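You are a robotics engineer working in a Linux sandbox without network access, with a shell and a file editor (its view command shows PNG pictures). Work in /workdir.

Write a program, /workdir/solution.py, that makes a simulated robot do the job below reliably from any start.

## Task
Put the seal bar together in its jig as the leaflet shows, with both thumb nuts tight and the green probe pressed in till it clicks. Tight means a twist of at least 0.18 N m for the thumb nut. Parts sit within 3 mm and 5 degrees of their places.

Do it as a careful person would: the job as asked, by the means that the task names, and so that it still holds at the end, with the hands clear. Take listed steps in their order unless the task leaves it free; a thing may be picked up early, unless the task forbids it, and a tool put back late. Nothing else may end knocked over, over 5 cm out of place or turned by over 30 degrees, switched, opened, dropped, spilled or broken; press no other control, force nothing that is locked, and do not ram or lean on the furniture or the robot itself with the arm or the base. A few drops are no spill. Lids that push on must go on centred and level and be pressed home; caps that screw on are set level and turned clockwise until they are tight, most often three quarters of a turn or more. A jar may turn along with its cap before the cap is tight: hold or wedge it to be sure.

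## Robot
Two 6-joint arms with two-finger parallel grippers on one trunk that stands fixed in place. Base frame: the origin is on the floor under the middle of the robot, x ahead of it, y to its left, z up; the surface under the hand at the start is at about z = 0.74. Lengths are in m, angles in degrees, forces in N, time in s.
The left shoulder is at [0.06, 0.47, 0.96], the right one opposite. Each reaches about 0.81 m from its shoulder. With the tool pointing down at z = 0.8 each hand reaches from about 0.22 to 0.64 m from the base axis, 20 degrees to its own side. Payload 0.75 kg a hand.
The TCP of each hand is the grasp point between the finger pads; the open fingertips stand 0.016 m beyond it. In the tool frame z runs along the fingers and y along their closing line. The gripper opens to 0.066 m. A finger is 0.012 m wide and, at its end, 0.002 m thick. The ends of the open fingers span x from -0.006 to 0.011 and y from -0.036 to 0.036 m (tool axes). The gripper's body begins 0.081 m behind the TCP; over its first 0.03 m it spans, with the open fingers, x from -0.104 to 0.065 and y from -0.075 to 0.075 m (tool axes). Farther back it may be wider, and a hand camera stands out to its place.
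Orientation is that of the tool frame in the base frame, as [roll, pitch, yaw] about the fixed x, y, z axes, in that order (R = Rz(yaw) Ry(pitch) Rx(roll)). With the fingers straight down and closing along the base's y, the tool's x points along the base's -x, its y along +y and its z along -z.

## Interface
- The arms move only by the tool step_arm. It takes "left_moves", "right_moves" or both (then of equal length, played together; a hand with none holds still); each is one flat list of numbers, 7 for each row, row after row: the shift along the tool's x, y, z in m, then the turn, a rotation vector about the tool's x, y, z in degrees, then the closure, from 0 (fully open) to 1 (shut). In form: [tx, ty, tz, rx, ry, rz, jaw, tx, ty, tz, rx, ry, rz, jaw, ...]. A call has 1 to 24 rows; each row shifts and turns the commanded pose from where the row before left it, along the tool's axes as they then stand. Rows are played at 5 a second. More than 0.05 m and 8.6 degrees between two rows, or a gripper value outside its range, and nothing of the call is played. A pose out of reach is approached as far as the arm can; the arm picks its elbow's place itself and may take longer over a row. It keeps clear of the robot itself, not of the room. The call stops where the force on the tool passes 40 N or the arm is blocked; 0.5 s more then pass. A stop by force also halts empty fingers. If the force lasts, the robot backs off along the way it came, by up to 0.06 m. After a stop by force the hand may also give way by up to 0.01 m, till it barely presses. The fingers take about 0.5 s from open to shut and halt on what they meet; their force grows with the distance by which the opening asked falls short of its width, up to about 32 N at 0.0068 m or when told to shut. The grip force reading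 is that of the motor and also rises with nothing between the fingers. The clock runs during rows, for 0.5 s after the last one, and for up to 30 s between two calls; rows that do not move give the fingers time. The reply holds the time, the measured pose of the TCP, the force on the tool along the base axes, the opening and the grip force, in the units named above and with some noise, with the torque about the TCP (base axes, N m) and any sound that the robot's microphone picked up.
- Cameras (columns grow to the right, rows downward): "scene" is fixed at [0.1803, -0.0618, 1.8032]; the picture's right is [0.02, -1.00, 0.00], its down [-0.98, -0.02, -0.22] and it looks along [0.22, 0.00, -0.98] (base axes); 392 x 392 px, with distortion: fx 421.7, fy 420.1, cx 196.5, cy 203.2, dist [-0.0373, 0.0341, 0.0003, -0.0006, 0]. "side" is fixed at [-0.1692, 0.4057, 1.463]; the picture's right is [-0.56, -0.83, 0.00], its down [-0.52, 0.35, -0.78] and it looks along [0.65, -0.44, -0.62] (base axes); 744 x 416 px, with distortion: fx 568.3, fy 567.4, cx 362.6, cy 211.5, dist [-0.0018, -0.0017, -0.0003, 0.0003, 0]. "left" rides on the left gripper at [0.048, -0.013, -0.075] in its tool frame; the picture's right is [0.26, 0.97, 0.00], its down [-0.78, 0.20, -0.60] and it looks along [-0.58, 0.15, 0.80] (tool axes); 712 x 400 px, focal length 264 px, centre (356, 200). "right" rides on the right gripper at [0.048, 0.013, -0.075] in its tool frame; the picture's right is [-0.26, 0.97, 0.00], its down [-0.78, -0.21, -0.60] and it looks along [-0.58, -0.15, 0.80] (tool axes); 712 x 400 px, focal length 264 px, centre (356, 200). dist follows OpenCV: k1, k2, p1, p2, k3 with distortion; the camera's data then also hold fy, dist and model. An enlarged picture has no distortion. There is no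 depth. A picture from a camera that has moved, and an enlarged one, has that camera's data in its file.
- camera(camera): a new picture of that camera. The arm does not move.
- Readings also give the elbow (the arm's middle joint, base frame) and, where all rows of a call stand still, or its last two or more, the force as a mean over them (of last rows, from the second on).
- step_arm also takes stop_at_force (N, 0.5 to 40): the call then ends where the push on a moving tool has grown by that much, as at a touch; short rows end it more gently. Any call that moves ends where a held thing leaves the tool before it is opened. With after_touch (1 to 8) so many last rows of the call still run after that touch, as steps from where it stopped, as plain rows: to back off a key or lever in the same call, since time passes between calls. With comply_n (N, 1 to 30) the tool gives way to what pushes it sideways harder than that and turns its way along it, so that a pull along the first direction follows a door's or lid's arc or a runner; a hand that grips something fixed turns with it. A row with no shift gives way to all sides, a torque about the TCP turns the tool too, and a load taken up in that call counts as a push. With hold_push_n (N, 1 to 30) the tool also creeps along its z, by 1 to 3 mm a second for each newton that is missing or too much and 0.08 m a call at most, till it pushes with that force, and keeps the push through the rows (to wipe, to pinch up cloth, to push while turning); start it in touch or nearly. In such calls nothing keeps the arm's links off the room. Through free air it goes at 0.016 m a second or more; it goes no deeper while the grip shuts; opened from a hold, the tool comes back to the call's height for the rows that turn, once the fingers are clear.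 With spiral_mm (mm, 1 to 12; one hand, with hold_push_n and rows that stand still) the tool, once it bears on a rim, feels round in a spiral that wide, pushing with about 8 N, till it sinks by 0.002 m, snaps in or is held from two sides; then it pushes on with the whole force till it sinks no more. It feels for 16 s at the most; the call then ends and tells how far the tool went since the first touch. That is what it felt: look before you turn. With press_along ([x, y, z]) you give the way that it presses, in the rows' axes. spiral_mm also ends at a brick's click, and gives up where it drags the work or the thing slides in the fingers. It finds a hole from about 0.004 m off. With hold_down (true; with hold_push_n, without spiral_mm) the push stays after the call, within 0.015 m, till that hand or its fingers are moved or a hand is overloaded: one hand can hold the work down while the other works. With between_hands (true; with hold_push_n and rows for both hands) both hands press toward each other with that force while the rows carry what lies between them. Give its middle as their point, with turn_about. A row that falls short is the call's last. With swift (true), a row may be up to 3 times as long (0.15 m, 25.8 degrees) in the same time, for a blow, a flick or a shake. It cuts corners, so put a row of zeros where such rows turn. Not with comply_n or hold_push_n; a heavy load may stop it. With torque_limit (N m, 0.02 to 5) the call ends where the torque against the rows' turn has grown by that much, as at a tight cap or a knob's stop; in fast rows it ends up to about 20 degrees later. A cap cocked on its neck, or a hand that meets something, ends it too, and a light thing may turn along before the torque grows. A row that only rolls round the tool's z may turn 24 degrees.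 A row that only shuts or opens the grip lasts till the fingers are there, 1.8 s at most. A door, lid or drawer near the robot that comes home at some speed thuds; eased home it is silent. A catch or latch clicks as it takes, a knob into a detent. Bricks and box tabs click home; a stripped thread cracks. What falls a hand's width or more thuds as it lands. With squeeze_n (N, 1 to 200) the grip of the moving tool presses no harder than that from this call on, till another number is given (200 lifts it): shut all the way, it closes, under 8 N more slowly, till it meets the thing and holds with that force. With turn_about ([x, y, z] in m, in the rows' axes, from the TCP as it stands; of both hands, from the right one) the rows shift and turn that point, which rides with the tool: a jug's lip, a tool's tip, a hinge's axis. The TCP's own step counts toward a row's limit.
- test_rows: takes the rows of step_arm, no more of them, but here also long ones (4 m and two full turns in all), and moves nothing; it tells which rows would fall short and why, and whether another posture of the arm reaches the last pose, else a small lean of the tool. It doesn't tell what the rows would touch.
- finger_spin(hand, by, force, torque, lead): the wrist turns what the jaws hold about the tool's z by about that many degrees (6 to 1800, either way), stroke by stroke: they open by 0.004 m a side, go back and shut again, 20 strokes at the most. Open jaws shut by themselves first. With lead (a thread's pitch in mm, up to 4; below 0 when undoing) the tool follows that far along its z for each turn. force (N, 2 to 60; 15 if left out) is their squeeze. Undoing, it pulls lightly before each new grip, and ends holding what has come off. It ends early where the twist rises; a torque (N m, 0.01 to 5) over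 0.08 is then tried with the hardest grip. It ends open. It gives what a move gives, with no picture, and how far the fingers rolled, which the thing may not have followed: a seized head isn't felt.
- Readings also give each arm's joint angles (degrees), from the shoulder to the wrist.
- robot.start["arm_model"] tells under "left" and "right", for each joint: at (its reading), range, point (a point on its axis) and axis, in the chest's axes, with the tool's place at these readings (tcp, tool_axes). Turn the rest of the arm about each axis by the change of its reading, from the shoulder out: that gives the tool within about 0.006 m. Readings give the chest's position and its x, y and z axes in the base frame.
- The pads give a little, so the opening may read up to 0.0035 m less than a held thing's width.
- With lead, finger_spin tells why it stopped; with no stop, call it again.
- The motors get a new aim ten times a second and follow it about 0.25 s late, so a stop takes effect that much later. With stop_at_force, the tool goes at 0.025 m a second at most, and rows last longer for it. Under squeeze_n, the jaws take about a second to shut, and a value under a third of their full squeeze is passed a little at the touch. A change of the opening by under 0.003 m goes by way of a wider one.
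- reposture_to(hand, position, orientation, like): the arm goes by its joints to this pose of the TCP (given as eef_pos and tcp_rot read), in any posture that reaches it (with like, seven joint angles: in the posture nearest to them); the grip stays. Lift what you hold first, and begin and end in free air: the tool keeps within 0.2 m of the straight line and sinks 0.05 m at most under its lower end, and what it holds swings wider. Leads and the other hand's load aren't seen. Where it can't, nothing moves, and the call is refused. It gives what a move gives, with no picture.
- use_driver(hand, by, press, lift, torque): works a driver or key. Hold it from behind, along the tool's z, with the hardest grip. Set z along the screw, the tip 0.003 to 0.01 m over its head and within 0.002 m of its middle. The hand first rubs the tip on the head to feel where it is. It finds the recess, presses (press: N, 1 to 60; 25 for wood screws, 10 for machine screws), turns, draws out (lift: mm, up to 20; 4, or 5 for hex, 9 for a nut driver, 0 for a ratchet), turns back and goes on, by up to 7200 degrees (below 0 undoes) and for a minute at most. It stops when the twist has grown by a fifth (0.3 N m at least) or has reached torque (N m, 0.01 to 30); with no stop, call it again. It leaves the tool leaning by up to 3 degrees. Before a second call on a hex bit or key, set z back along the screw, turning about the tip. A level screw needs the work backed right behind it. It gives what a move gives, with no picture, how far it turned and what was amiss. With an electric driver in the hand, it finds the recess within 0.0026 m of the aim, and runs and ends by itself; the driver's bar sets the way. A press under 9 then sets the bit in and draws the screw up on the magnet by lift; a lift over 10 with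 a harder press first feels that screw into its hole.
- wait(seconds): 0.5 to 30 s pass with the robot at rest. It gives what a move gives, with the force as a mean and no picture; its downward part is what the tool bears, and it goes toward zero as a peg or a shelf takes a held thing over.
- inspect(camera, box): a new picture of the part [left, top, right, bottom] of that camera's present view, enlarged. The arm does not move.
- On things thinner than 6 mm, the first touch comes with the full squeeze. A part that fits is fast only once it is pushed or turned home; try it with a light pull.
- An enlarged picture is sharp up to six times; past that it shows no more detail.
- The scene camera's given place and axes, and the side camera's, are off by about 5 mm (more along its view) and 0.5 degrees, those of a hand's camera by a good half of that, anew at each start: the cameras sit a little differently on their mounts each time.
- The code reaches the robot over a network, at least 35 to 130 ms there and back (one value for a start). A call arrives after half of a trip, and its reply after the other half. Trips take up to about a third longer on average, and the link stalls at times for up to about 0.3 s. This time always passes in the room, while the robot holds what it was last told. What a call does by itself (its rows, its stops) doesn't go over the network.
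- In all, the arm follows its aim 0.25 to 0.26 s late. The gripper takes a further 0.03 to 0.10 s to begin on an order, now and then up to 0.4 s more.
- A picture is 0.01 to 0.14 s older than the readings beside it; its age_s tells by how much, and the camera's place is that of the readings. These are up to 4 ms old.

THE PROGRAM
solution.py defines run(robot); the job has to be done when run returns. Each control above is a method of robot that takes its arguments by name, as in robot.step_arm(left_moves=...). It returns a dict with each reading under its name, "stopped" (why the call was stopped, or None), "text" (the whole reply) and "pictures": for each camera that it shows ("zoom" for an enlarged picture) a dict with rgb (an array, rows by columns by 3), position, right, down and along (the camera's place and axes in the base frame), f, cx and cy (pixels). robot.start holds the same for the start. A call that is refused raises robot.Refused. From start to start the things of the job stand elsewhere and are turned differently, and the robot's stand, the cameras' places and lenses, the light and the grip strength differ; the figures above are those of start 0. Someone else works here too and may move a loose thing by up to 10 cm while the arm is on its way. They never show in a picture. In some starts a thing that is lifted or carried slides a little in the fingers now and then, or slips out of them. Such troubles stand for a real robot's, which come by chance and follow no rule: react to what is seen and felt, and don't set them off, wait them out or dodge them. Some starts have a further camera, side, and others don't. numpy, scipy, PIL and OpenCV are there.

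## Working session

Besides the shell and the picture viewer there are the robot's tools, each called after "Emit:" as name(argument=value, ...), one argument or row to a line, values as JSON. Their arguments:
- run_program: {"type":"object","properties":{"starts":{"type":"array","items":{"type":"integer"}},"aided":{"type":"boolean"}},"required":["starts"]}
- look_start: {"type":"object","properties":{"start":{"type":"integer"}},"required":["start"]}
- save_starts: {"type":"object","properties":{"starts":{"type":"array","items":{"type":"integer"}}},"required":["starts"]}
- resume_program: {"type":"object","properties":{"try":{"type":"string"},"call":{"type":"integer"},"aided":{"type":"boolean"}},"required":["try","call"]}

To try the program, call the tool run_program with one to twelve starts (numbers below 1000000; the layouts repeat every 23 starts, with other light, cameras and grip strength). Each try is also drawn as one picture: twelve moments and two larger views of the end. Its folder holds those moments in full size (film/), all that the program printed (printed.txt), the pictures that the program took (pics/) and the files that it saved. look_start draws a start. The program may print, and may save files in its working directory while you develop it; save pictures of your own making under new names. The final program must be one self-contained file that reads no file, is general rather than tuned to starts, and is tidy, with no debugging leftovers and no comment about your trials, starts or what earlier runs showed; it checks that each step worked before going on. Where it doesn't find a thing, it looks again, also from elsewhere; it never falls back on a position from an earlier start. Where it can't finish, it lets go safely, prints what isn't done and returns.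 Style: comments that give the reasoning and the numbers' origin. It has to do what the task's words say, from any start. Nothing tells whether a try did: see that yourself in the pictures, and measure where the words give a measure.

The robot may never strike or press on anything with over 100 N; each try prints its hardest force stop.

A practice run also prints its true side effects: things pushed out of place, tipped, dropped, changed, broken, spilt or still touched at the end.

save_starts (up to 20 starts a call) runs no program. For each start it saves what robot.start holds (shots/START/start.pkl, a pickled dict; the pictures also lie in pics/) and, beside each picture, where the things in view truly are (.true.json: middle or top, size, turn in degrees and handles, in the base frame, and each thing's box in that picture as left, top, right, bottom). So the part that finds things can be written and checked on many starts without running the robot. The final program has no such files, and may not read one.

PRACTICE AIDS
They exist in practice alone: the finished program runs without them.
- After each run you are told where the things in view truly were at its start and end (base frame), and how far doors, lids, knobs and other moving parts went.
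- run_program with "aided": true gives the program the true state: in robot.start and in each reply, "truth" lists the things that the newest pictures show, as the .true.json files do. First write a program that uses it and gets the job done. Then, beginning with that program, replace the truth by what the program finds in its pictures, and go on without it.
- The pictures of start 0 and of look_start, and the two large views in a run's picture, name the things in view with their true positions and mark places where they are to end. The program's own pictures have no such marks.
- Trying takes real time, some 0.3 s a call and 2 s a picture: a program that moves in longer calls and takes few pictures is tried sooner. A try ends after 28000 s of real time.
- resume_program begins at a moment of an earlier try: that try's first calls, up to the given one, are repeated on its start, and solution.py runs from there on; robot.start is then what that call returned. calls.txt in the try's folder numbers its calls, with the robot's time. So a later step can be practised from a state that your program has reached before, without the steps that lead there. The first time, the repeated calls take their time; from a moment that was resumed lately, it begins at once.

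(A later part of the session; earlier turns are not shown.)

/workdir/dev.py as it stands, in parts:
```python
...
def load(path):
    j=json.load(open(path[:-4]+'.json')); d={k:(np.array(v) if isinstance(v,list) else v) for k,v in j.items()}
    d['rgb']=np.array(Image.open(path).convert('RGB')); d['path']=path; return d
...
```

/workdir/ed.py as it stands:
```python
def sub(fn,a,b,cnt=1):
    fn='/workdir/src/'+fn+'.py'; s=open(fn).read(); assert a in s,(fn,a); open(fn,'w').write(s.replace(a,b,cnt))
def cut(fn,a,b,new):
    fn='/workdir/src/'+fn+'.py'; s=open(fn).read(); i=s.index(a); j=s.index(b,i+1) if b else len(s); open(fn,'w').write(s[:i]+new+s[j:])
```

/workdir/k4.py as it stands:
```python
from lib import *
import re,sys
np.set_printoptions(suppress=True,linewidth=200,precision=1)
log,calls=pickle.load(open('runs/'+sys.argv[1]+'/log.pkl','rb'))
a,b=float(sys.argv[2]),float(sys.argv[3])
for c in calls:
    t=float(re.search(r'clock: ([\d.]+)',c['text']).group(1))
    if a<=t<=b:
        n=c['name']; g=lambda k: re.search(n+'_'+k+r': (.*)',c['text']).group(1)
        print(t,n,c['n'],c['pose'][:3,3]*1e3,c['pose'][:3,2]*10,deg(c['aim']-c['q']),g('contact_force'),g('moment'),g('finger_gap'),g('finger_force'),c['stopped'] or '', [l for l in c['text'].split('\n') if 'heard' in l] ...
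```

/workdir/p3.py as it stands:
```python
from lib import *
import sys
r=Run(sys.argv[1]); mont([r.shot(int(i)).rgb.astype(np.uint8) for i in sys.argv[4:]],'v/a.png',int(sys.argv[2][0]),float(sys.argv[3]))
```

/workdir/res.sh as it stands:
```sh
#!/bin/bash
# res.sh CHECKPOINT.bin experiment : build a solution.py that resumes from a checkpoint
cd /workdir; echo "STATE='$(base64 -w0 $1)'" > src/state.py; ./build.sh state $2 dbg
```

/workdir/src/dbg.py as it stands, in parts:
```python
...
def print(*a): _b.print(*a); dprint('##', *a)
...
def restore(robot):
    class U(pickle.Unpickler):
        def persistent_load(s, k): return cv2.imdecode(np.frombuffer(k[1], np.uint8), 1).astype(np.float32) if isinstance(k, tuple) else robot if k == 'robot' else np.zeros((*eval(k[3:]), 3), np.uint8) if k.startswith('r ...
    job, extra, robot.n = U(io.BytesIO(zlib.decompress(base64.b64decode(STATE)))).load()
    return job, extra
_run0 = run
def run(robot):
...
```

```bash
cd /workdir; grep -v "TIPS\|REPLY" runs/026_start30/dbg.txt | cut -c1-150 | head -70
```

```text
## While fitting: resumed
CHECKPOINT trouble 367 clock 534.5
   fit RACK [('scene', 0), ('scene', 1), ('scene', 2), ('scene', 3)] 117 0.77 moved [-0.9 -0.7 -0. ] [-0.  0.  0.] sd [0.1 0.2 0.1 0.1 0.1 0.2]
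   fit RACK [('scene', 0), ('scene', 1), ('scene', 2), ('scene', 3)] 117 0.77 moved [-0.3 -2.9 -0. ] [-0.  0.  4.] sd [0.1 0.2 0.1 0.1 0.1 0.2]
   fit STAND [('scene', 0), ('scene', 1), ('scene', 2), ('scene', 3)] 186 0.95 moved [ 8.1 -5.   0. ] [-0.  0.  0.] sd [0.1 0.1 0.1 0.1 0.1 0.2]
   fit STAND [('scene', 0), ('scene', 1), ('scene', 2), ('scene', 3)] 186 0.95 moved [ 0.3 -5.8  0. ] [-0.  -0.  11.9] sd [0.1 0.1 0.1 0.1 0.1 0.2]
   fit CLAMP [('scene', 4)] 138 0.45 moved [ 1.4 -1.1  0. ] [0.  0.  0.8] sd [0.1 0.1 0.1 0.1 0.1 0.1]
   fit CLAMP [('scene', 5)] 136 0.44 moved [3.8 0.2 0. ] [-0.   0.   3.8] sd [0.1 0.1 0.1 0.1 0.1 0.1]
   fit CLAMP [('scene', 6)] 128 0.43 moved [-1.6 19.1 -0. ] [-0.   0.  -2.1] sd [0.1 0.1 0.1 0.1 0.1 0.1]
   fit CLAMP [('scene', 7)] 126 0.35 moved [-2.6  3.7  0. ] [0.  0.  0.1] sd [0.1 0.1 0.1 0.1 0.1 0.1]
   fit CLAMP [('scene', 8)] 87 0.25 moved [-2.8  3.9  0. ] [-0. -0.  0.] sd [0.1 0.1 0.1 0.1 0.1 0.1]
   fit CLAMP [('scene', 9)] 106 0.34 moved [-2.9 -5.3 -0. ] [0.  0.  3.8] sd [0.1 0.3 0.1 0.1 0.1 0.1]
   fit CLAMP [('scene', 10)] 125 0.35 moved [-0.2  2.   0. ] [-0.  -0.   3.1] sd [0.1 0.1 0.1 0.1 0.1 0.1]
   fit CLAMP [('scene', 11)] 107 0.35 moved [-2.4  8.1 -0. ] [-0.   0.   3.9] sd [0.1 0.3 0.1 0.1 0.1 0.1]
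   fit PLATE [('scene', 12)] 234 1.0 moved [ 0.4 -2.1  0.5] [-9.4 -0.8  1.6] sd [0.1 0.1 0.5 0.7 0.3 0.1]
   fit NUT [('scene', 13)] 106 0.85 moved [ 0.3 -1.  -0. ] [0. 0. 0.] sd [0.1 0.1 0.1 0.1 0.1 3. ]
   fit NUT [('scene', 14)] 102 0.8 moved [ 2.8 -1.  -0. ] [-0.  0. -0.] sd [0.1 0.1 0.1 0.1 0.1 3. ]
   fit PROBE [('scene', 15)] 99 0.42 moved [ 2.3  1.8 -0. ] [ 0.   0.  -1.2] sd [0.1 0.1 0.1 0.1 0.1 0.2]
   fit CLAMP [('scene', 16)] 291 0.94 moved [-5.6  2.   1.2] [0.8 8.5 1.2] sd [0.3 0.2 1.  0.4 0.2 0.1]
   fit CLAMP [('scene', 16)] 291 0.94 moved [-5.7  2.   1.5] [1.  8.5 1.2] sd [0.3 0.2 1.  0.4 0.2 0.1]
   fit CLAMP [('scene', 17)] 291 0.94 moved [-3.3  0.3  1.3] [1.  8.5 4.2] sd [0.3 0.2 1.  0.4 0.2 0.1]
   fit CLAMP [('scene', 17)] 292 0.95 moved [-3.1  0.4  0.6] [0.8 8.6 4.1] sd [0.3 0.2 1.  0.4 0.2 0.1]
   fit CLAMP [('scene', 18)] 291 0.94 moved [  0.4 -18.9   1.2] [0.9 8.5 1.2] sd [0.3 0.2 1.  0.4 0.2 0.1]
   fit CLAMP [('scene', 18)] 291 0.94 moved [  1.2 -17.9  -1.8] [3.8 8.9 0.5] sd [0.3 0.2 1.  0.4 0.2 0.1]
   fit CLAMP [('scene', 19)] 292 0.95 moved [-2.6 -1.   1.3] [0.9 8.5 1.2] sd [0.3 0.2 1.  0.4 0.2 0.1]
   fit CLAMP [('scene', 19)] 290 0.94 moved [-2.4 -0.9  0.6] [0.6 8.6 1.1] sd [0.3 0.2 1.  0.4 0.2 0.1]
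   fit CLAMP [('scene', 20)] 291 0.94 moved [-0.4  0.3  1.5] [1.  8.5 4.1] sd [0.3 0.2 1.  0.4 0.2 0.1]
   fit CLAMP [('scene', 20)] 291 0.94 moved [-0.2  0.3  0.7] [0.7 8.6 4. ] sd [0.3 0.2 1.  0.4 0.2 0.1]
   fit CLAMP [('scene', 21)] 66 0.28 moved [-0.2  1.9  0.2] [-0.7 -2.7 -0.1] sd [0.5 0.5 1.4 2.4 1.1 0.8]
   fit CLAMP [('scene', 22)] 68 0.28 moved [ 4.6 -9.6  0.7] [-2.7 -2.9 -0.6] sd [0.5 0.9 1.3 2.  1.3 0.7]
SURVEY [('plate', [-141.0, -221.0, 7.0]), ('nut', [-23.0, -285.0, 0.0]), ('nut', [34.0, -213.0, 0.0]), ('probe', [-162.0, 25.0, 9.0])]
   fit CLAMP [('left', 24)] 67 0.28 moved [ 3.2 -0.7  0. ] [-0.  -0.  -1.9] sd [0.5 0.4 0.1 0.1 0.1 0.1]
   fit CLAMP [('left', 26)] 86 0.35 moved [ 1.9 -5.4  0. ] [-0.  0.  1.] sd [0.1 0.2 0.1 0.1 0.1 0. ]
   fit CLAMP [('left', 27)] 71 0.38 moved [-1.8 -1.8 -0. ] [-0.  0.  4.] sd [0.1 0.2 0.1 0.1 0.1 0.1]
   fit CLAMP [('left', 28)] 71 0.38 moved [-1.2 -3.   0. ] [ 0. -0. -2.] sd [0.1 0.2 0.1 0.1 0.1 0.1]
   fit CLAMP [('left', 29)] 66 0.35 moved [-4.3 10.4 -0. ] [-0.  0. -2.] sd [0.1 0.3 0.1 0.1 0.1 0.1]
   fit CLAMP [('left', 30)] 70 0.37 moved [-5.1 -2.1 -0. ] [0. 0. 4.] sd [0.1 0.2 0.1 0.1 0.1 0.1]
   fit CLAMP [('left', 31)] 59 0.31 moved [-1.5  1.5 -0. ] [0. 0. 4.] sd [0.1 0.3 0.1 0.1 0.1 0.1]
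   fit CLAMP [('left', 32)] 111 0.36 moved [ 1.  -3.8  0. ] [-0.   0.   0.2] sd [0.1 0.1 0.1 0.1 0.1 0.1]
   fit CLAMP [('left', 33)] 106 0.34 moved [-2.6 -2.5 -0. ] [-0.  -0.   3.2] sd [0.1 0.1 0.1 0.1 0.1 0.1]
   fit CLAMP [('left', 35)] 150 0.43 moved [-6.9  3.3 -0. ] [0. 0. 1.] sd [0.1 0.1 0.1 0.1 0.1 0.1]
   fit CLAMP [('left', 36)] 161 0.45 moved [-4.6  1.3 -0. ] [-0.  0.  4.] sd [0.1 0.1 0.1 0.1 0.1 0.1]
   fit CLAMP [('left', 37)] 74 0.31 moved [ 1.8 -0.5  0. ] [-0.  -0.   2.6] sd [0.2 0.3 0.1 0.1 0.1 0.1]
   fit CLAMP [('left', 38)] 62 0.26 moved [ 1.8 -5.8  0. ] [0.  0.  2.7] sd [0.3 0.4 0.1 0.1 0.1 0.1]
   fit CLAMP [('left', 39)] 113 0.46 moved [ 1.5 -0.2 -0. ] [-0.   0.   0.2] sd [0.1 0.1 0.1 0.1 0.1 0.1]
   fit CLAMP [('left', 40)] 113 0.46 moved [-2.   1.3 -0. ] [-0.   0.   3.2] sd [0.1 0.1 0.1 0.1 0.1 0.1]
   fit CLAMP [('left', 41)] 81 0.31 moved [ 0.8 -3.4 -0. ] [ 0.   0.  -2.8] sd [0.2 0.1 0.1 0.1 0.1 0.1]
   fit CLAMP [('left', 42)] 82 0.32 moved [-3.1 -4.5 -0. ] [0.  0.  3.2] sd [0.2 0.1 0.1 0.1 0.1 0.1]
   fit CLAMP [('right', 44)] 10 0.09 moved [ 1.5 -0.7 -0. ] [ 0.   0.  -0.1] sd [0.2 0.2 0.1 0.1 0.1 0.1]
   fit CLAMP [('right', 45)] 81 0.26 moved [0.9 8.2 0. ] [ 0.  -0.  -2.1] sd [0.1 0.2 0.1 0.1 0.1 0.1]
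   fit CLAMP [('right', 47)] 57 0.26 moved [4.8 1.2 0. ] [ 0.  -0.   3.7] sd [0.3 0.1 0.1 0.1 0.1 0.1]
   fit CLAMP [('right', 48)] 47 0.2 moved [-1.8  1.7 -0. ] [-0. -0. -0.] sd [0.2 0.1 0.1 0.1 0.1 0.1]
   fit CLAMP [('right', 49)] 31 0.13 moved [-0.7  0.1  0. ] [-0.   0.  -0.6] sd [0.2 0.2 0.1 0.1 0.1 0.2]
   fit CLAMP [('right', 50)] 29 0.12 moved [-2.5  5.1 -0. ] [-0.   0.  -3.5] sd [0.5 0.1 0.1 0.1 0.1 0.1]
   fit CLAMP [('right', 51)] 81 0.23 moved [2.4 3.5 0. ] [ 0.  -0.   0.7] sd [0.6 0.1 0.1 0.1 0.1 0.1]
   fit CLAMP [('right', 52)] 62 0.26 moved [-7.2 -0.1 -0. ] [ 0.  -0.   4.6] sd [0.3 0.1 0.1 0.1 0.1 0. ]
   fit CLAMP [('right', 53)] 28 0.08 moved [-0.4 -0.5 -0. ] [-0.   0.   0.1] sd [0.3 0.2 0.1 0.1 0.1 0.1]
   fit CLAMP [('right', 55)] 80 0.33 moved [-2.7  8.1  0. ] [-0.   0.   3.9] sd [0.1 0.2 0.1 0.1 0.1 0.1]
   fit CLAMP [('right', 56)] 80 0.33 moved [-5.   9.9  0. ] [-0.  -0.   0.9] sd [0.1 0.2 0.1 0.1 0.1 0.1]
   fit CLAMP [('right', 57)] 65 0.23 moved [-1.6  1.4 -0. ] [-0.   0.   1.1] sd [0.1 0.3 0.1 0.1 0.1 0.1]
   fit CLAMP [('right', 58)] 54 0.18 moved [0.9 2.  0. ] [-0.  -0.   3.9] sd [0.1 0.4 0.1 0.1 0.1 0.1]
   fit CLAMP [('right', 59)] 55 0.16 moved [-3.5  0.7 -0. ] [ 0.  -0.  -2.1] sd [0.3 0.1 0.1 0.1 0.1 0.1]
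   fit CLAMP [('right', 60)] 38 0.18 moved [-1.1  1.7  0. ] [ 0.   0.  -0.9] sd [0.2 0.2 0.1 0.1 0.1 0.2]
   fit CLAMP [('right', 61)] 41 0.14 moved [-1.7 -1.   0. ] [-0.  -0.  -4.8] sd [0.3 0.1 0.1 0.1 0.1 0.2]
   fit CLAMP [('right', 62)] 89 0.3 moved [-5.8  1.3 -0. ] [ 0.  0. -6.] sd [0.2 0.2 0.1 0.1 0.1 0.2]
## While fitting: it is not in view
CHECKPOINT trouble 444 clock 603.1
   fit RACK [('scene', 63), ('scene', 64), ('scene', 65), ('scene', 66)] 117 0.77 moved [-0.9 -0.7 -0. ] [-0.  0.  0.] sd [0.1 0.2 0.1 0.1 0.1 0.2]
   fit RACK [('scene', 63), ('scene', 64), ('scene', 65), ('scene', 66)] 117 0.77 moved [-0.2 -2.8 -0. ] [-0.  0.  4.] sd [0.1 0.2 0.1 0.1 0.1 0.2]
   fit STAND [('scene', 63), ('scene', 64), ('scene', 65), ('scene', 66)] 186 0.95 moved [ 8.1 -5.   0. ] [-0.  0.  0.] sd [0.1 0.1 0.1 0.1 0.1 0.2]
```

```bash
cd /workdir && python3 - <<'EOF'
from ed import *
sub('dbg','''    return job, extra
''','''    job.unplaced = [(k, next(s for s in k.seats if np.allclose(s, seat))) for k, seat in job.unplaced]
    return job, extra
''')
EOF
grep -v "fit \|TIPS\|REPLY" runs/026_start30/dbg.txt | cut -c1-150 | head -20; grep "fit CLAMP" runs/026_start30/dbg.txt | awk '$5>0.48 || $6>0.48' | grep -v scene | cut -c1-100 | head; ./res.sh runs/025_start30/cp_trouble_367.bin r1
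```

```text
## While fitting: resumed
CHECKPOINT trouble 367 clock 534.5
SURVEY [('plate', [-141.0, -221.0, 7.0]), ('nut', [-23.0, -285.0, 0.0]), ('nut', [34.0, -213.0, 0.0]), ('probe', [-162.0, 25.0, 9.0])]
## While fitting: it is not in view
CHECKPOINT trouble 444 clock 603.1
SURVEY [('plate', [-141.0, -221.0, 7.0]), ('nut', [-23.0, -285.0, 0.0]), ('nut', [34.0, -213.0, 0.0]), ('probe', [-162.0, 25.0, 9.0])]
## While fitting: no hand can take it
CHECKPOINT trouble 479 clock 636.2
SURVEY [('plate', [-141.0, -221.0, 7.0]), ('nut', [-23.0, -285.0, 0.0]), ('nut', [34.0, -213.0, 0.0]), ('probe', [-162.0, 25.0, 9.0])]
## While fitting: it is not in view
CHECKPOINT trouble 550 clock 696.4
SURVEY [('plate', [-141.0, -221.0, 7.0]), ('nut', [-23.0, -285.0, 0.0]), ('nut', [34.0, -213.0, 0.0]), ('probe', [-162.0, 25.0, 9.0])]
## While fitting: it is not in view
CHECKPOINT trouble 621 clock 759.4
SURVEY [('plate', [-141.0, -221.0, 7.0]), ('nut', [-23.0, -285.0, 0.0]), ('nut', [34.0, -213.0, 0.0]), ('probe', [-162.0, 25.0, 9.0])]
## While fitting: no hand can take it
CHECKPOINT trouble 655 clock 792.0
SURVEY [('plate', [-141.0, -221.0, 7.0]), ('nut', [-23.0, -285.0, 0.0]), ('nut', [34.0, -213.0, 0.0]), ('probe', [-162.0, 25.0, 9.0])]
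## While fitting: no hand can take it
CHECKPOINT trouble 689 clock 822.4
   fit CLAMP [('left', 24)] 67 0.28 moved [ 3.2 -0.7  0. ] [-0.  -0.  -1.9] sd [0.5 0.4 0.1 0.1 0.1 
   fit CLAMP [('left', 26)] 86 0.35 moved [ 1.9 -5.4  0. ] [-0.  0.  1.] sd [0.1 0.2 0.1 0.1 0.1 0. 
   fit CLAMP [('left', 27)] 71 0.38 moved [-1.8 -1.8 -0. ] [-0.  0.  4.] sd [0.1 0.2 0.1 0.1 0.1 0.1
   fit CLAMP [('left', 28)] 71 0.38 moved [-1.2 -3.   0. ] [ 0. -0. -2.] sd [0.1 0.2 0.1 0.1 0.1 0.1
   fit CLAMP [('left', 29)] 66 0.35 moved [-4.3 10.4 -0. ] [-0.  0. -2.] sd [0.1 0.3 0.1 0.1 0.1 0.1
   fit CLAMP [('left', 30)] 70 0.37 moved [-5.1 -2.1 -0. ] [0. 0. 4.] sd [0.1 0.2 0.1 0.1 0.1 0.1]
   fit CLAMP [('left', 31)] 59 0.31 moved [-1.5  1.5 -0. ] [0. 0. 4.] sd [0.1 0.3 0.1 0.1 0.1 0.1]
   fit CLAMP [('left', 32)] 111 0.36 moved [ 1.  -3.8  0. ] [-0.   0.   0.2] sd [0.1 0.1 0.1 0.1 0.1
   fit CLAMP [('left', 33)] 106 0.34 moved [-2.6 -2.5 -0. ] [-0.  -0.   3.2] sd [0.1 0.1 0.1 0.1 0.1
   fit CLAMP [('left', 35)] 150 0.43 moved [-6.9  3.3 -0. ] [0. 0. 1.] sd [0.1 0.1 0.1 0.1 0.1 0.1]
```

Emit:
resume_program(
  try="025_start30",
  call=367,
  aided=true,
)

```text
start 30: the program ran to its end; ended at 1027 s after 319 calls; force stops 1, the hardest at 49 N; side effects: none; picture: runs/027_start30/film.png
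truly, at the start (base frame, m): cartridge heater middle [0.519, 0.24, 0.76], turned -90.0 degrees; cartridge heater middle [0.573, 0.24, 0.76], turned -90.0 degrees; heater clamp middle [0.378, 0.092, 0.748], turned 145.0 degrees; insulating plate middle [0.383, -0.255, 0.754], turned 22.0 degrees; thumb nut middle [0.559, -0.249, 0.749], turned -136.0 degrees; thumb nut middle [0.502, -0.321, 0.749], turned 119.0 degrees; temperature probe middle [0.611, -0.044, 0.749], turned 135.0 degrees; seal bar middle [0.525, -0.05, 0.778], turned -90.0 degrees
truly, at the end (base frame, m): cartridge heater middle [0.509, -0.051, 0.768], turned -90.0 degrees; cartridge heater middle [0.541, -0.052, 0.768], turned -90.0 degrees; heater clamp middle [0.525, -0.036, 0.776], turned 90.0 degrees; insulating plate middle [0.383, -0.255, 0.754], turned 22.0 degrees; thumb nut middle [0.559, -0.249, 0.749], turned -136.0 degrees; thumb nut middle [0.502, -0.321, 0.749], turned 119.0 degrees; temperature probe middle [0.358, -0.106, 0.749], turned -98.0 degrees
While fitting: resumed
While fitting: stopped in row 4 (left hand): the force on the tool passed its limit at 49 N (the readings are from after the stop); the commanded pose is now the measured one
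```

```bash
cd /workdir; grep -v "fit \|TIPS\|REPLY" runs/027_start30/dbg.txt | cut -c1-170 | head -70
```

```text
## While fitting: resumed
CHECKPOINT trouble 367 clock 534.5
EXAMINED clamp 0.94 575 [413.8114   1.2784 752.2766] [-0.01  1.   -0.  ] [0.15 0.   0.99]
SURVEY [('plate', [-141.0, -221.0, 7.0]), ('nut', [-23.0, -285.0, 0.0]), ('nut', [34.0, -213.0, 0.0]), ('probe', [-162.0, 25.0, 9.0]), ('clamp!', [-108.0, 34.0, 4.0])]
MOVE clamp left 33 [0.4  0.11 0.74] [ -44.   54.   66.  -30.   52. -121.] [-0.      0.0099  0.0188  1.    ]
   at pick [ 0.  -0.1  1.7 -0.2  0.2  0.2] 0.2
   gap 0.0538 held [ 0.5064 -0.3062 22.7277]
   place mark [18.6796] raised 0.0
      sink [ 1.8 -2.2 11.7 -0.4 -0.2 -0.1] -0.5
      sink [ 0.8 -0.9  7.3 -0.2  0.  -0.1] -0.5
      sink [-0.1 -0.1  4.1  0.1  0.  -0.1] 4.0
      sink [-0.1 -0.1  4.1  0.1 -0.  -0.1] 6.6
      sink [ 1.5 -1.7  4.3  0.1 -0.5 -0.1] 12.2
SURVEY [('plate', [-141.0, -221.0, 7.0]), ('nut', [-23.0, -285.0, 0.0]), ('nut', [34.0, -213.0, 0.0]), ('probe', [-166.0, 25.0, 9.0]), ('clamp', [-119.0, 142.0, -0.0])]
MOVE clamp left 22 turn [-29.  44.  85. -32.  55. 109.] [ 0.     -0.0705  0.0192  1.    ]
   at pick [ 0.9 -0.3  2.3 -0.1 -0.5  0.1] -1.7
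   gap 0.0539 held [-55.9786  -1.2791  48.1607]
      sink [-2.2 -1.4  7.   0.1  0.2 -0. ] 0.2
      sink [-1.6 -1.7  2.6 -0.1  0.2 -0. ] 0.0
      sink [-0.4  0.9 -1.   0.1 -0.  -0.2] 0.8
SURVEY [('plate', [-141.0, -221.0, 7.0]), ('nut', [-23.0, -285.0, 0.0]), ('nut', [34.0, -213.0, 0.0]), ('probe', [-186.0, -68.0, 9.0]), ('clamp', [-184.0, 22.0, -0.0])]
MOVE clamp left 38 [0.4  0.05 0.74] [ -58.   55.   61.   -5.   63. -117.] [ 0.     -0.0006  0.0183  1.    ]
   at pick [ 0.2  0.4 -0.   0.4 -0.1  0.4] -2.3
   gap 0.0536 held [-0.1564 -0.0864 18.3163]
   place mark [18.6083] raised 0.0
      sink [ 0.6 -0.6 13.4 -0.2 -0.2  0. ] -0.9
      sink [ 0.4 -1.5 10.1 -0.5 -0.1  0.1] -0.8
      sink [-0.1 -0.1  6.2 -0.1  0.   0. ] -0.5
      sink [-0.4  0.3  4.2  0.   0.1  0. ] 3.1
      sink [ 0.7 -0.6  4.2 -0.1  0.   0. ] 6.0
      sink [ 1.1 -1.   4.2 -0.3 -0.1  0. ] 9.5
SURVEY [('plate', [-141.0, -221.0, 7.0]), ('nut', [-23.0, -285.0, 0.0]), ('nut', [34.0, -213.0, 0.0]), ('probe', [-186.0, -68.0, 9.0]), ('clamp', [-120.0, 82.0, -0.0])]
MOVE clamp left 21 turn [ -49.   52.   70.  -25.   42. -124.] [ 0.     -0.0615  0.0192  1.    ]
   at pick [-0.6  0.8  1.   0.3  0.5 -0.2] -0.3
   gap 0.0539 held [-63.712   -0.6141  -5.9483]
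      sink [ 0.3 -0.1  2.6 -0.1 -0.  -0.1] -3.0
      sink [-1.1  0.5 -3.7  0.5  0.4 -0. ] -1.9
SURVEY [('plate', [-141.0, -221.0, 7.0]), ('nut', [-23.0, -285.0, 0.0]), ('nut', [34.0, -213.0, 0.0]), ('probe', [-186.0, -68.0, 9.0]), ('clamp', [-121.0, 149.0, -0.0])]
MOVE clamp left 22 turn [ -48.   49.   73.   -8.   52. -136.] [ 0.     -0.0646  0.019   1.    ]
   at pick [-0.2  1.1  0.8  0.4  0.2 -0.1] 0.0
   gap 0.0538 held [-65.5106  -0.0977  11.2551]
      sink [ 1.4  1.   7.2 -0.2  0.   0.3] -2.8
      sink [-1.   1.  -1.3  0.4  0.3 -0.4] -3.1
   STOP left stopped in row 4 (left hand): the force on the tool passed its limit at 49 N (the readings are from after the stop); the commanded pose is now the measured o
## While fitting: stopped in row 4 (left hand): the force on the tool passed its limit at 49 N (the readings are from after the stop); the commanded pose is now the measu
CHECKPOINT trouble 591 clock 886.3
EXAMINED clamp 0.77 545 [400.3817 233.4326 747.9187] [ 0.03 -1.   -0.  ] [-0.01 -0.    1.  ]
SURVEY [('plate', [-141.0, -221.0, 7.0]), ('nut', [-23.0, -285.0, 0.0]), ('nut', [34.0, -213.0, 0.0]), ('probe', [-186.0, -68.0, 9.0]), ('clamp', [-120.0, 267.0, -0.0])]
MOVE clamp left 28 direct [-47.  54.  74.  24.  85.  31.] [-0.      0.0063  0.0175  1.    ]
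   at pick [0.2 0.3 2.  0.1 0.1 0.1] 1.2
   gap 0.0538 held [-7.9767 -0.2028 18.7305]
   place mark [13.5192] raised 0.0
   over [-0.2  0.5 48.8 -0.   0.2  0.1]
   over [-0.9  0.7 43.2 -0.3  0.3  0.3]
CHECKPOINT clamp_over 650 clock 974.5
      sink [ 0.5 -1.3 41.  -0.3 -0.2 -0.3] -2.2
      sink [ 1.2 -1.4 40.2 -0.3 -0.3 -0. ] -7.4
      sink [-0.2 -0.2 36.6 -0.1 -0.1 -0.1] -8.5
      sink [ 0.6 -0.1 35.9 -0.1 -0.3  0.2] -0.7
      sink [-0.2  0.5 30.4  0.3  0.4 -0.1] -0.7
      sink [-0.6  0.6 27.3 -0.   0.2  0.1] -10.1
      sink [ 0.2  0.4 24.7 -0.2 -0.2 -0.1] -0.7
      sink [ 0.7  0.3 21.4  0.1 -0.   0.1] -0.1
      sink [-0.   0.4 17.1  0.1  0.3  0.2] -0.1
      sink [-0.1  0.4 14.4  0.2  0.2  0.2] 0.2
      sink [-0.1  0.5  8.8  0.2  0.  -0. ] -0.1
      sink [ 0.7 -0.9  8.  -0.2 -0.  -0.4] 2.3
      sink [ 0.7 -0.6  5.4 -0.1 -0.4 -0.1] -8.9
      sink [-0.1 -0.5  3.3 -0.1  0.2  0.2] 0.4
      sink [-0.  -0.3 -0.1 -0.2 -0.4 -0.1] 1.5
```

View /workdir/runs/027_start30/film.png

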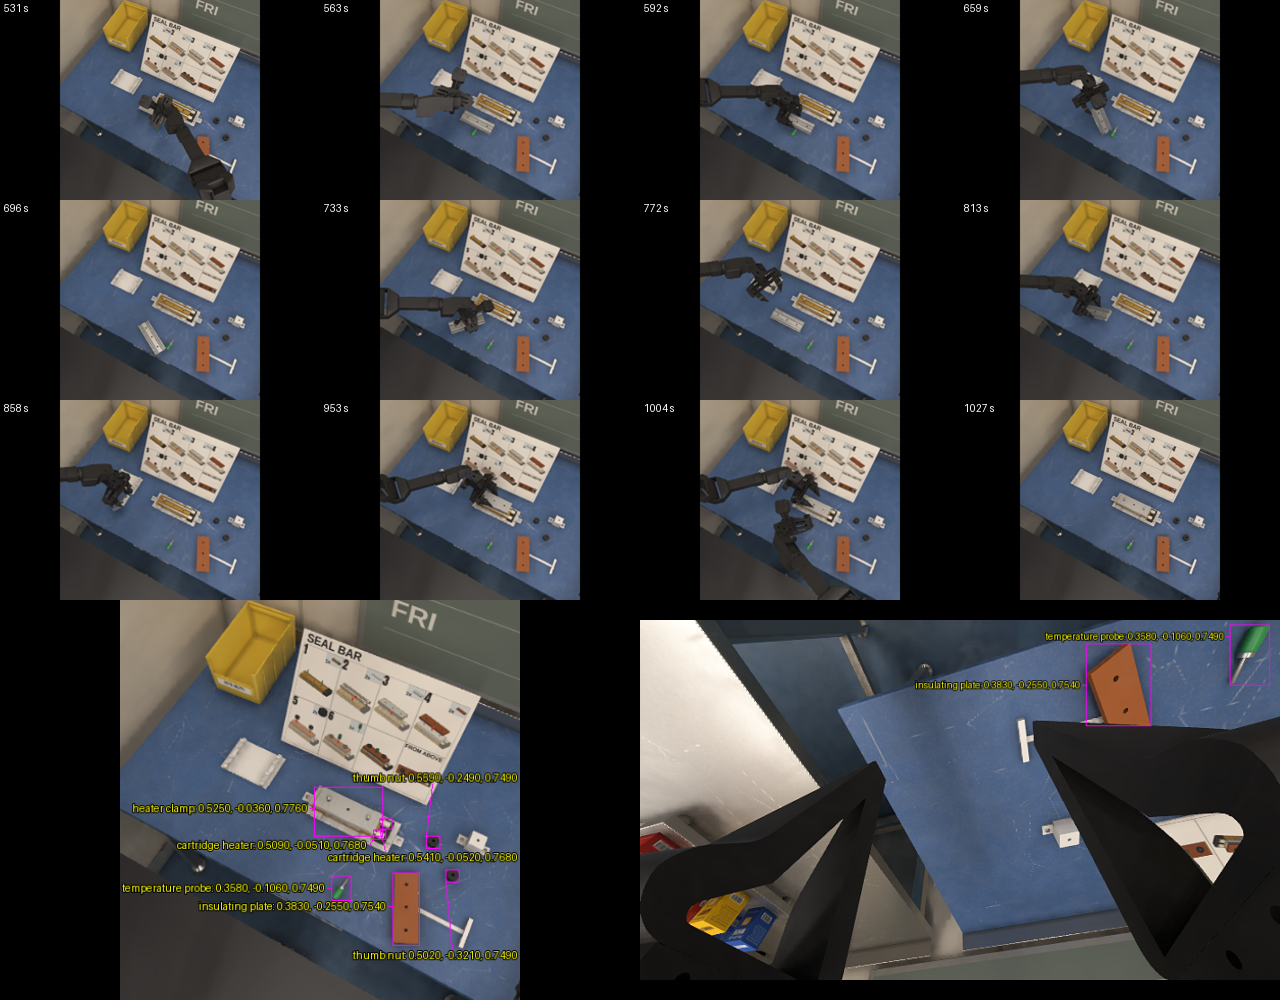

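```bash
cd /workdir && python3 k4.py 027_start30 640 690 | cut -c1-190; echo; python3 k4.py 027_start30 858 890 | cut -c1-190; ls runs/027_start30/film | head -30
```

```text
645.4 left 33 [441.4 177.7 810.7] [-2.1 -3.6 -9.1] [ 0.5  0.1 -0.3  0.6 -0.3  0.2] [-6.6, 3.9, 2.0] [0.1, 0.06, -0.01] 0.0658 0.1  []
647.3 left 5 [435.8 167.8 778.4] [-2.1 -3.6 -9.1] [ 0.5  0.3 -0.2  0.8  0.1 -0. ] [0.5, 0.9, 2.5] [0.02, 0.06, 0.02] 0.0658 0.2  []
649.6 left 7 [437.  167.7 760.5] [-2.  -3.6 -9.1] [ 0.9  0.6 -0.8  0.7  0.2  0. ] [-5.0, 2.5, 3.1] [0.07, 0.07, 0.01] 0.0658 0.1  []
650.4 left 1 [437.7 167.7 760.8] [-2.  -3.6 -9.1] [ 0.9 -0.5 -0.   0.9  0.2 -0.1] [4.9, -2.5, -1.7] [-0.02, 0.1, -0.01] 0.0658 0.0  []
652.2 left 5 [437.5 168.  760.9] [-2.  -3.6 -9.1] [ 0.9 -0.5 -0.   0.8  0.1 -0. ] [5.0, -1.6, -1.2] [-0.04, 0.28, -0.07] 0.0539 32.4  []
653.9 left 3 [437.2 168.  760.9] [-2.  -3.6 -9.1] [ 0.9 -0.5 -0.   0.7 -0.  -0.1] [0.6, 0.0, -0.3] [0.04, 0.03, 0.01] 0.054 13.9  []
661.5 left 32 [361.   38.3 896. ] [-1.9 -3.4 -9.2] [ 0.6  0.2 -0.8 -0.1 -0.2  0.2] [-6.6, 7.7, -2.6] [-0.03, -0.03, 0.0] 0.0539 13.2  []
663.2 left 5 [361.2  37.9 909.9] [-2.  -3.4 -9.2] [ 0.9 -1.8 -0.4 -0.5 -0.4  0.2] [1.0, -0.5, -6.9] [0.07, -0.03, -0.02] 0.0539 13.2  []
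671.8 left 37 [449.6 189.6 912.3] [-2.  -3.6 -9.1] [ 0.8  0.1 -0.8  0.2  0.1  0.2] [-5.9, 2.1, -2.4] [0.15, -0.08, 0.03] 0.0539 13.2  []
673.1 left 3 [446.3 185.7 905.9] [-2.  -3.5 -9.1] [ 0.4  0.1 -0.1  0.4  0.   0.3] [0.2, 0.2, 0.2] [0.04, 0.06, 0.05] 0.0539 13.3  []
674.3 left 3 [447.  185.3 901.5] [-2.  -3.6 -9.1] [ 1.2  0.2 -0.   0.1 -0.1  0.4] [-0.4, -1.3, 0.0] [0.17, 0.03, 0.02] 0.0539 13.8  []
675.5 left 3 [448.1 188.  897.9] [-2.  -3.5 -9.1] [ 1.1  0.2 -0.2  0.3  0.   0.2] [1.4, -1.2, 0.8] [0.06, 0.02, 0.03] 0.0539 13.1  []
683.7 left 32 [372.6  50.7 763.5] [-2.  -3.6 -9.1] [ 0.5  0.1 -0.1 -0.2 -0.4  0.5] [-3.6, 4.4, 0.5] [-0.04, 0.13, -0.17] 0.0539 13.6  []
684.5 left 1 [372.5  50.6 763.8] [-2.  -3.6 -9.1] [ 0.8 -0.7 -0.4  0.1 -0.1  0.3] [-3.3, 2.7, -2.9] [0.04, -0.04, 0.04] 0.0539 13.4  []
686.2 left 4 [372.9  49.9 764.9] [-2.  -3.6 -9.1] [ 0.8 -0.7 -0.2  0.1 -0.2  0.3] [-1.4, 1.0, -2.2] [0.02, -0.09, -0.01] 0.0619 0.0  []
688.2 left 7 [374.9  48.7 793.7] [-1.9 -3.6 -9.1] [ 0.8 -1.4 -0.1 -0.  -0.   0.3] [0.1, -0.3, -4.5] [-0.1, -0.03, 0.0] 0.0619 0.2  []

860.0 left 32 [396.3 208.1 892.1] [-0.2 -1.3 -9.9] [ 1.2 -1.6  0.5  0.4 -0.3  0.4] [7.2, -5.7, -4.2] [-0.01, 0.06, 0.01] 0.0537 13.3  []
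861.4 left 4 [394.1 208.8 908.1] [-0.2 -1.2 -9.9] [ 0.5 -1.2 -0.7  0.8 -0.  -0.2] [2.4, -1.5, -6.1] [-0.09, 0.04, -0.04] 0.0537 13.7  []
870.1 left 37 [402.1  30.2 911.6] [ 0.1 -1.2 -9.9] [ 0.7 -0.3 -0.  -0.1 -0.3  0.6] [-7.8, 9.9, -4.1] [-0.18, 0.0, -0.07] 0.0537 13.7  []
871.3 left 3 [403.6  30.8 905.5] [ 0.  -1.4 -9.9] [ 1.2 -2.   0.7 -0.3 -0.3  1. ] [9.3, -11.6, -2.8] [-0.02, 0.0, 0.06] 0.0537 13.3  []
872.5 left 3 [401.2  30.7 897. ] [-0.1 -1.3 -9.9] [ 0.5 -0.5  0.8  0.1 -0.7  0.7] [-5.1, 6.6, -3.1] [-0.17, -0.01, 0.09] 0.0537 13.1  []
879.8 left 32 [399.1 163.1 827.2] [ 0.2 -1.8 -9.8] [0. 0. 0. 0. 0. 0.] [-3.5, 1.5, -0.5] [-0.17, -0.04, 0.0] 0.0537 16.2 stopped in row 4 (left hand): the force on the tool passed its limit 
880.6 left 1 [403.  166.3 827.2] [ 0.2 -1.8 -9.8] [ 0.3 -0.9  0.3 -0.1 -0.2  0.4] [2.5, -3.8, -3.5] [0.06, 0.12, 0.08] 0.0537 15.9  []
882.2 left 4 [404.  165.8 827.5] [ 0.3 -1.9 -9.8] [ 0.3 -0.8  0.3 -0.1  0.1  0.3] [4.1, -4.3, -1.2] [0.04, 0.04, 0.04] 0.0618 0.0  []
884.3 left 7 [407.3 170.1 855.3] [ 0.3 -1.9 -9.8] [ 0.3 -0.9 -0.6  0.1  0.1 -0.3] [-0.9, -0.1, -4.0] [-0.05, -0.02, -0.03] 0.0618 0.1  []
886.3 left 7 [405.6 173.7 883.2] [ 0.3 -1.9 -9.8] [ 0.3 -1.  -0.4 -0.2  0.1  0.1] [0.4, -0.9, -4.4] [-0.05, -0.04, -0.02] 0.0618 0.1  []
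00_531s.png
01_563s.png
02_592s.png
03_659s.png
04_696s.png
05_733s.png
06_772s.png
07_813s.png
08_858s.png
09_953s.png
10_1004s.png
11_1027s.png
```

```bash
cd /workdir && python3 - <<'EOF'
from PIL import Image
ims=[Image.open('runs/027_start30/film/'+f) for f in ('03_659s.png','07_813s.png','08_858s.png')]
print([i.size for i in ims])
W=Image.new('RGB',(1500,500))
for k,i in enumerate(ims):
    w,h=i.size; W.paste(i.crop((0,int(.2*h),int(.7*w),int(.9*h))).resize((500,500),Image.LANCZOS),(500*k,0))
W.save('v/a.png')
EOF
python3 k4.py 027_start30 795 835 | cut -c1-190
```

```text
[(640, 400), (640, 400), (640, 400)]
796.4 left 4 [393.9 141.7 905. ] [-0.2 -3.9 -9.2] [ 0.7 -1.2 -1.1  0.3  0.4  0.1] [0.6, 0.3, -7.5] [-0.16, -0.02, -0.03] 0.0541 13.0  []
805.0 left 37 [401.6 -32.7 907. ] [-0.1 -3.9 -9.2] [ 0.4 -0.1 -0.6  0.1  0.1 -0. ] [-9.0, 11.1, -3.8] [-0.16, -0.02, -0.03] 0.0541 13.5  []
806.3 left 3 [402.  -34.1 900. ] [-0.  -4.  -9.2] [ 0.8 -1.2  0.3 -0.1  0.   0.3] [6.3, -6.3, -3.0] [-0.08, 0.09, -0.07] 0.0541 13.9  []
807.3 left 2 [400.6 -33.5 893.8] [-0.1 -3.9 -9.2] [ 0.4 -0.4  0.5 -0.1 -0.5  0.1] [-4.2, 4.7, -1.9] [-0.18, 0.0, -0.01] 0.0541 14.1  []
815.5 left 32 [400.3 116.3 765.5] [ 0.  -4.1 -9.1] [ 1.5  0.7  0.3  0.8 -0.5  0.2] [-1.9, 2.2, 7.6] [0.07, 0.22, -0.07] 0.054 14.7  []
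816.3 left 1 [400.7 114.7 766.2] [ 0.  -4.2 -9.1] [ 0.9 -0.9 -0.1  0.7  0.   0.3] [0.1, -0.1, -3.4] [0.07, 0.07, -0.02] 0.054 14.3  []
817.9 left 4 [400.7 114.8 766.3] [ 0.  -4.2 -9.1] [ 0.9 -0.8 -0.   0.5 -0.   0.3] [-0.4, 1.2, -3.3] [-0.06, 0.0, 0.07] 0.0619 0.0  []
820.0 left 7 [401.2 112.5 797.4] [ 0.  -4.3 -9. ] [ 0.9 -1.1  0.   0.5 -0.2  0. ] [1.5, -0.1, -4.3] [-0.03, -0.04, -0.01] 0.0619 0.0  []
822.0 left 7 [400.5 126.5 821.7] [ 0.1 -4.3 -9. ] [ 1.3 -0.8  0.1  1.2  0.4 -0.7] [6.7, -4.5, -2.4] [-0.05, -0.06, 0.01] 0.0619 0.0  []
826.1 left 17 [ 266.2  469.7 1024.9] [ -0.1  -0.1 -10. ] [ 0.9  0.4 -0.8  1.3  0.5  0.4] [4.5, -0.9, 2.1] [-0.07, -0.06, 0.11] 0.0619 0.1  []
```

View /workdir/v/a.png

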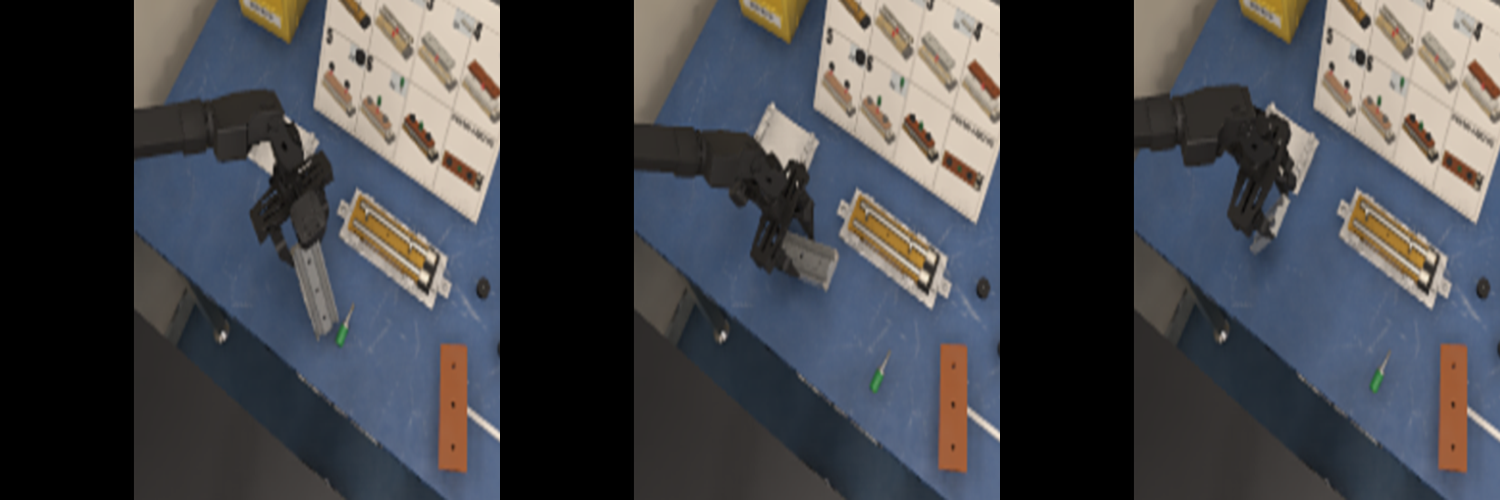

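```bash
cd /workdir && grep -n "fit CLAMP \[('scene', [0-9]*)\]\|MOVE\|STOP" runs/027_start30/dbg.txt | awk '/MOVE|STOP/ || $7>0.7' | cut -c1-90 | tail -32
```

```text
71:MOVE clamp left 22 turn [-29.  44.  85. -32.  55. 109.] [ 0.     -0.0705  0.0192  1.   
82:   fit CLAMP [('scene', 52)] 223 0.93 moved [ 0.1 -0.2 -0. ] [0.  0.  0.1] sd [0.1 0.1 
87:   fit CLAMP [('scene', 57)] 211 0.88 moved [ 0.1 -2.8 -1.1] [1.2 1.1 0.2] sd [0.3 0.1 
88:   fit CLAMP [('scene', 57)] 213 0.89 moved [ 0.1 -2.8 -0.9] [1.2 1.  0.2] sd [0.2 0.1 
93:   fit CLAMP [('scene', 60)] 207 0.87 moved [-0.1  0.4 -1. ] [1.1 1.2 0.1] sd [0.3 0.2 
94:   fit CLAMP [('scene', 60)] 209 0.87 moved [-0.1  0.4 -0.8] [1.1 1.  0.1] sd [0.3 0.2 
99:MOVE clamp left 38 [0.4  0.05 0.74] [ -58.   55.   61.   -5.   63. -117.] [ 0.     -0.0
116:   fit CLAMP [('scene', 72)] 303 0.85 moved [ 3.   4.1 -0. ] [0. 0. 0.] sd [0.  0.1 0.
121:   fit CLAMP [('scene', 77)] 303 0.85 moved [-0.  -0.1 -2.1] [ 0.5 -0.3  3.2] sd [0.2 
122:   fit CLAMP [('scene', 77)] 304 0.86 moved [-0.1 -0.2 -1.7] [ 0.6 -0.3  3.2] sd [0.2 
123:   fit CLAMP [('scene', 78)] 303 0.85 moved [ 3.6  4.6 -1.9] [ 0.5 -0.3  0.2] sd [0.2 
124:   fit CLAMP [('scene', 78)] 302 0.85 moved [ 3.4  4.5 -1.5] [ 0.5 -0.3  0.2] sd [0.2 
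125:   fit CLAMP [('scene', 79)] 304 0.86 moved [  0.6 -16.3  -2.3] [ 0.6 -0.3  0.2] sd [0
126:   fit CLAMP [('scene', 79)] 304 0.86 moved [  0.5 -16.4  -1.9] [ 0.7 -0.3  0.2] sd [0
127:   fit CLAMP [('scene', 80)] 303 0.85 moved [ 0.6  0.5 -2.1] [ 0.6 -0.3  0.1] sd [0.2 
128:   fit CLAMP [('scene', 80)] 304 0.86 moved [ 0.5  0.5 -1.7] [ 0.6 -0.3  0.2] sd [0.2 
133:MOVE clamp left 21 turn [ -49.   52.   70.  -25.   42. -124.] [ 0.     -0.0615  0.0192
143:   fit CLAMP [('scene', 90)] 316 0.89 moved [ 1.8  2.2 -0. ] [ 0.  -0.   0.9] sd [0.  
148:   fit CLAMP [('scene', 95)] 321 0.9 moved [-8.3  4.5 -2.3] [ 0.6 -0.3 -7.9] sd [0.2 0
149:   fit CLAMP [('scene', 95)] 321 0.9 moved [-8.4  4.4 -1.9] [ 0.6 -0.3 -7.9] sd [0.2 0
150:   fit CLAMP [('scene', 96)] 324 0.91 moved [ 0.6  0.7 -2.2] [ 0.5 -0.2  0.1] sd [0.2 
151:   fit CLAMP [('scene', 96)] 326 0.92 moved [ 0.5  0.6 -1.8] [ 0.6 -0.3  0.2] sd [0.2 
156:MOVE clamp left 22 turn [ -48.   49.   73.   -8.   52. -136.] [ 0.     -0.0646  0.019 
162:   STOP left stopped in row 4 (left hand): the force on the tool passed its limit at 4
169:   fit CLAMP [('scene', 106)] 335 0.94 moved [-0.7  2.3 -0. ] [0.1 0.  1.9] sd [0.  0.
174:   fit CLAMP [('scene', 111)] 336 0.95 moved [-0.   5.4 -1.2] [ 0.4 -0.1 -1.1] sd [0.2
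175:   fit CLAMP [('scene', 111)] 336 0.95 moved [-0.1  5.2 -0.9] [ 0.4 -0.2 -1. ] sd [0.2
176:   fit CLAMP [('scene', 112)] 337 0.95 moved [ 1.9  4.2 -1.2] [ 0.4 -0.1  4.9] sd [0.2
177:   fit CLAMP [('scene', 112)] 337 0.95 moved [ 1.8  4.  -0.8] [ 0.4 -0.2  5. ] sd [0.2
180:   fit CLAMP [('scene', 114)] 334 0.94 moved [ 0.4  0.6 -1.3] [ 0.3 -0.2  0.1] sd [0.2
181:   fit CLAMP [('scene', 114)] 335 0.94 moved [ 0.3  0.4 -1. ] [ 0.3 -0.2  0.1] sd [0.2
190:MOVE clamp left 28 direct [-47.  54.  74.  24.  85.  31.] [-0.      0.0063  0.0175  1.
```

```bash
cd /workdir && python3 p3.py 027_start30 4 0.9 57 77 95 111; python3 - <<'EOF'
import pickle,re
log,calls=pickle.load(open('/workdir/runs/027_start30/log.pkl','rb'))
for c in calls:
    if c['stopped']: print(c['text'][:900])
EOF
grep -n "87[0-9]\.[0-9] s" runs/027_start30/calls.txt
```

```text
clock: 879.8
left_eef_pos: [0.4033, 0.1645, 0.8254]
left_tcp_rot: [-179.9, -11.5, -87.3]
left_contact_force: [-3.5, 1.5, -0.5]
left_moment: [-0.17, -0.04, 0.0]
left_finger_gap: 0.0537
left_finger_force: 16.2
left_joint angles: [37.9, 27.4, 0.0, 99.0, 12.0, 46.6, 122.9]
left_elbow: [0.2108, 0.3541, 1.2014]
right_eef_pos: [0.273, -0.4767, 1.0255]
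right_tcp_rot: [178.9, -2.9, -174.2]
right_contact_force: [0.4, 1.2, -0.1]
right_moment: [0.01, -0.03, 0.01]
right_finger_gap: 0.0079
right_finger_force: 0.1
right_joint angles: [-2.5, -25.3, 0.0, 121.4, 0.6, 87.0, -8.3]
right_elbow: [-0.0141, -0.4673, 1.258]
left joints allow a turn about the tool's z of: [290.0, -50.0]
chest position: [-0.0, -0.0, 0.9602]
chest axes: [[1.0, 0.0, 0.0], [0.0, 1.0, 0.0], [0.0, 0.0, 1.0]]
stops so far: 1, the hardest at 49 N
stopped in row 4 (left hand): the force on the tool passed its limit at 49 N (the readings a
583:583 870.1 s step_arm
584:584 871.3 s step_arm
585:585 872.5 s step_arm
586:586 878.5 s step_arm
587:587 879.8 s step_arm
```

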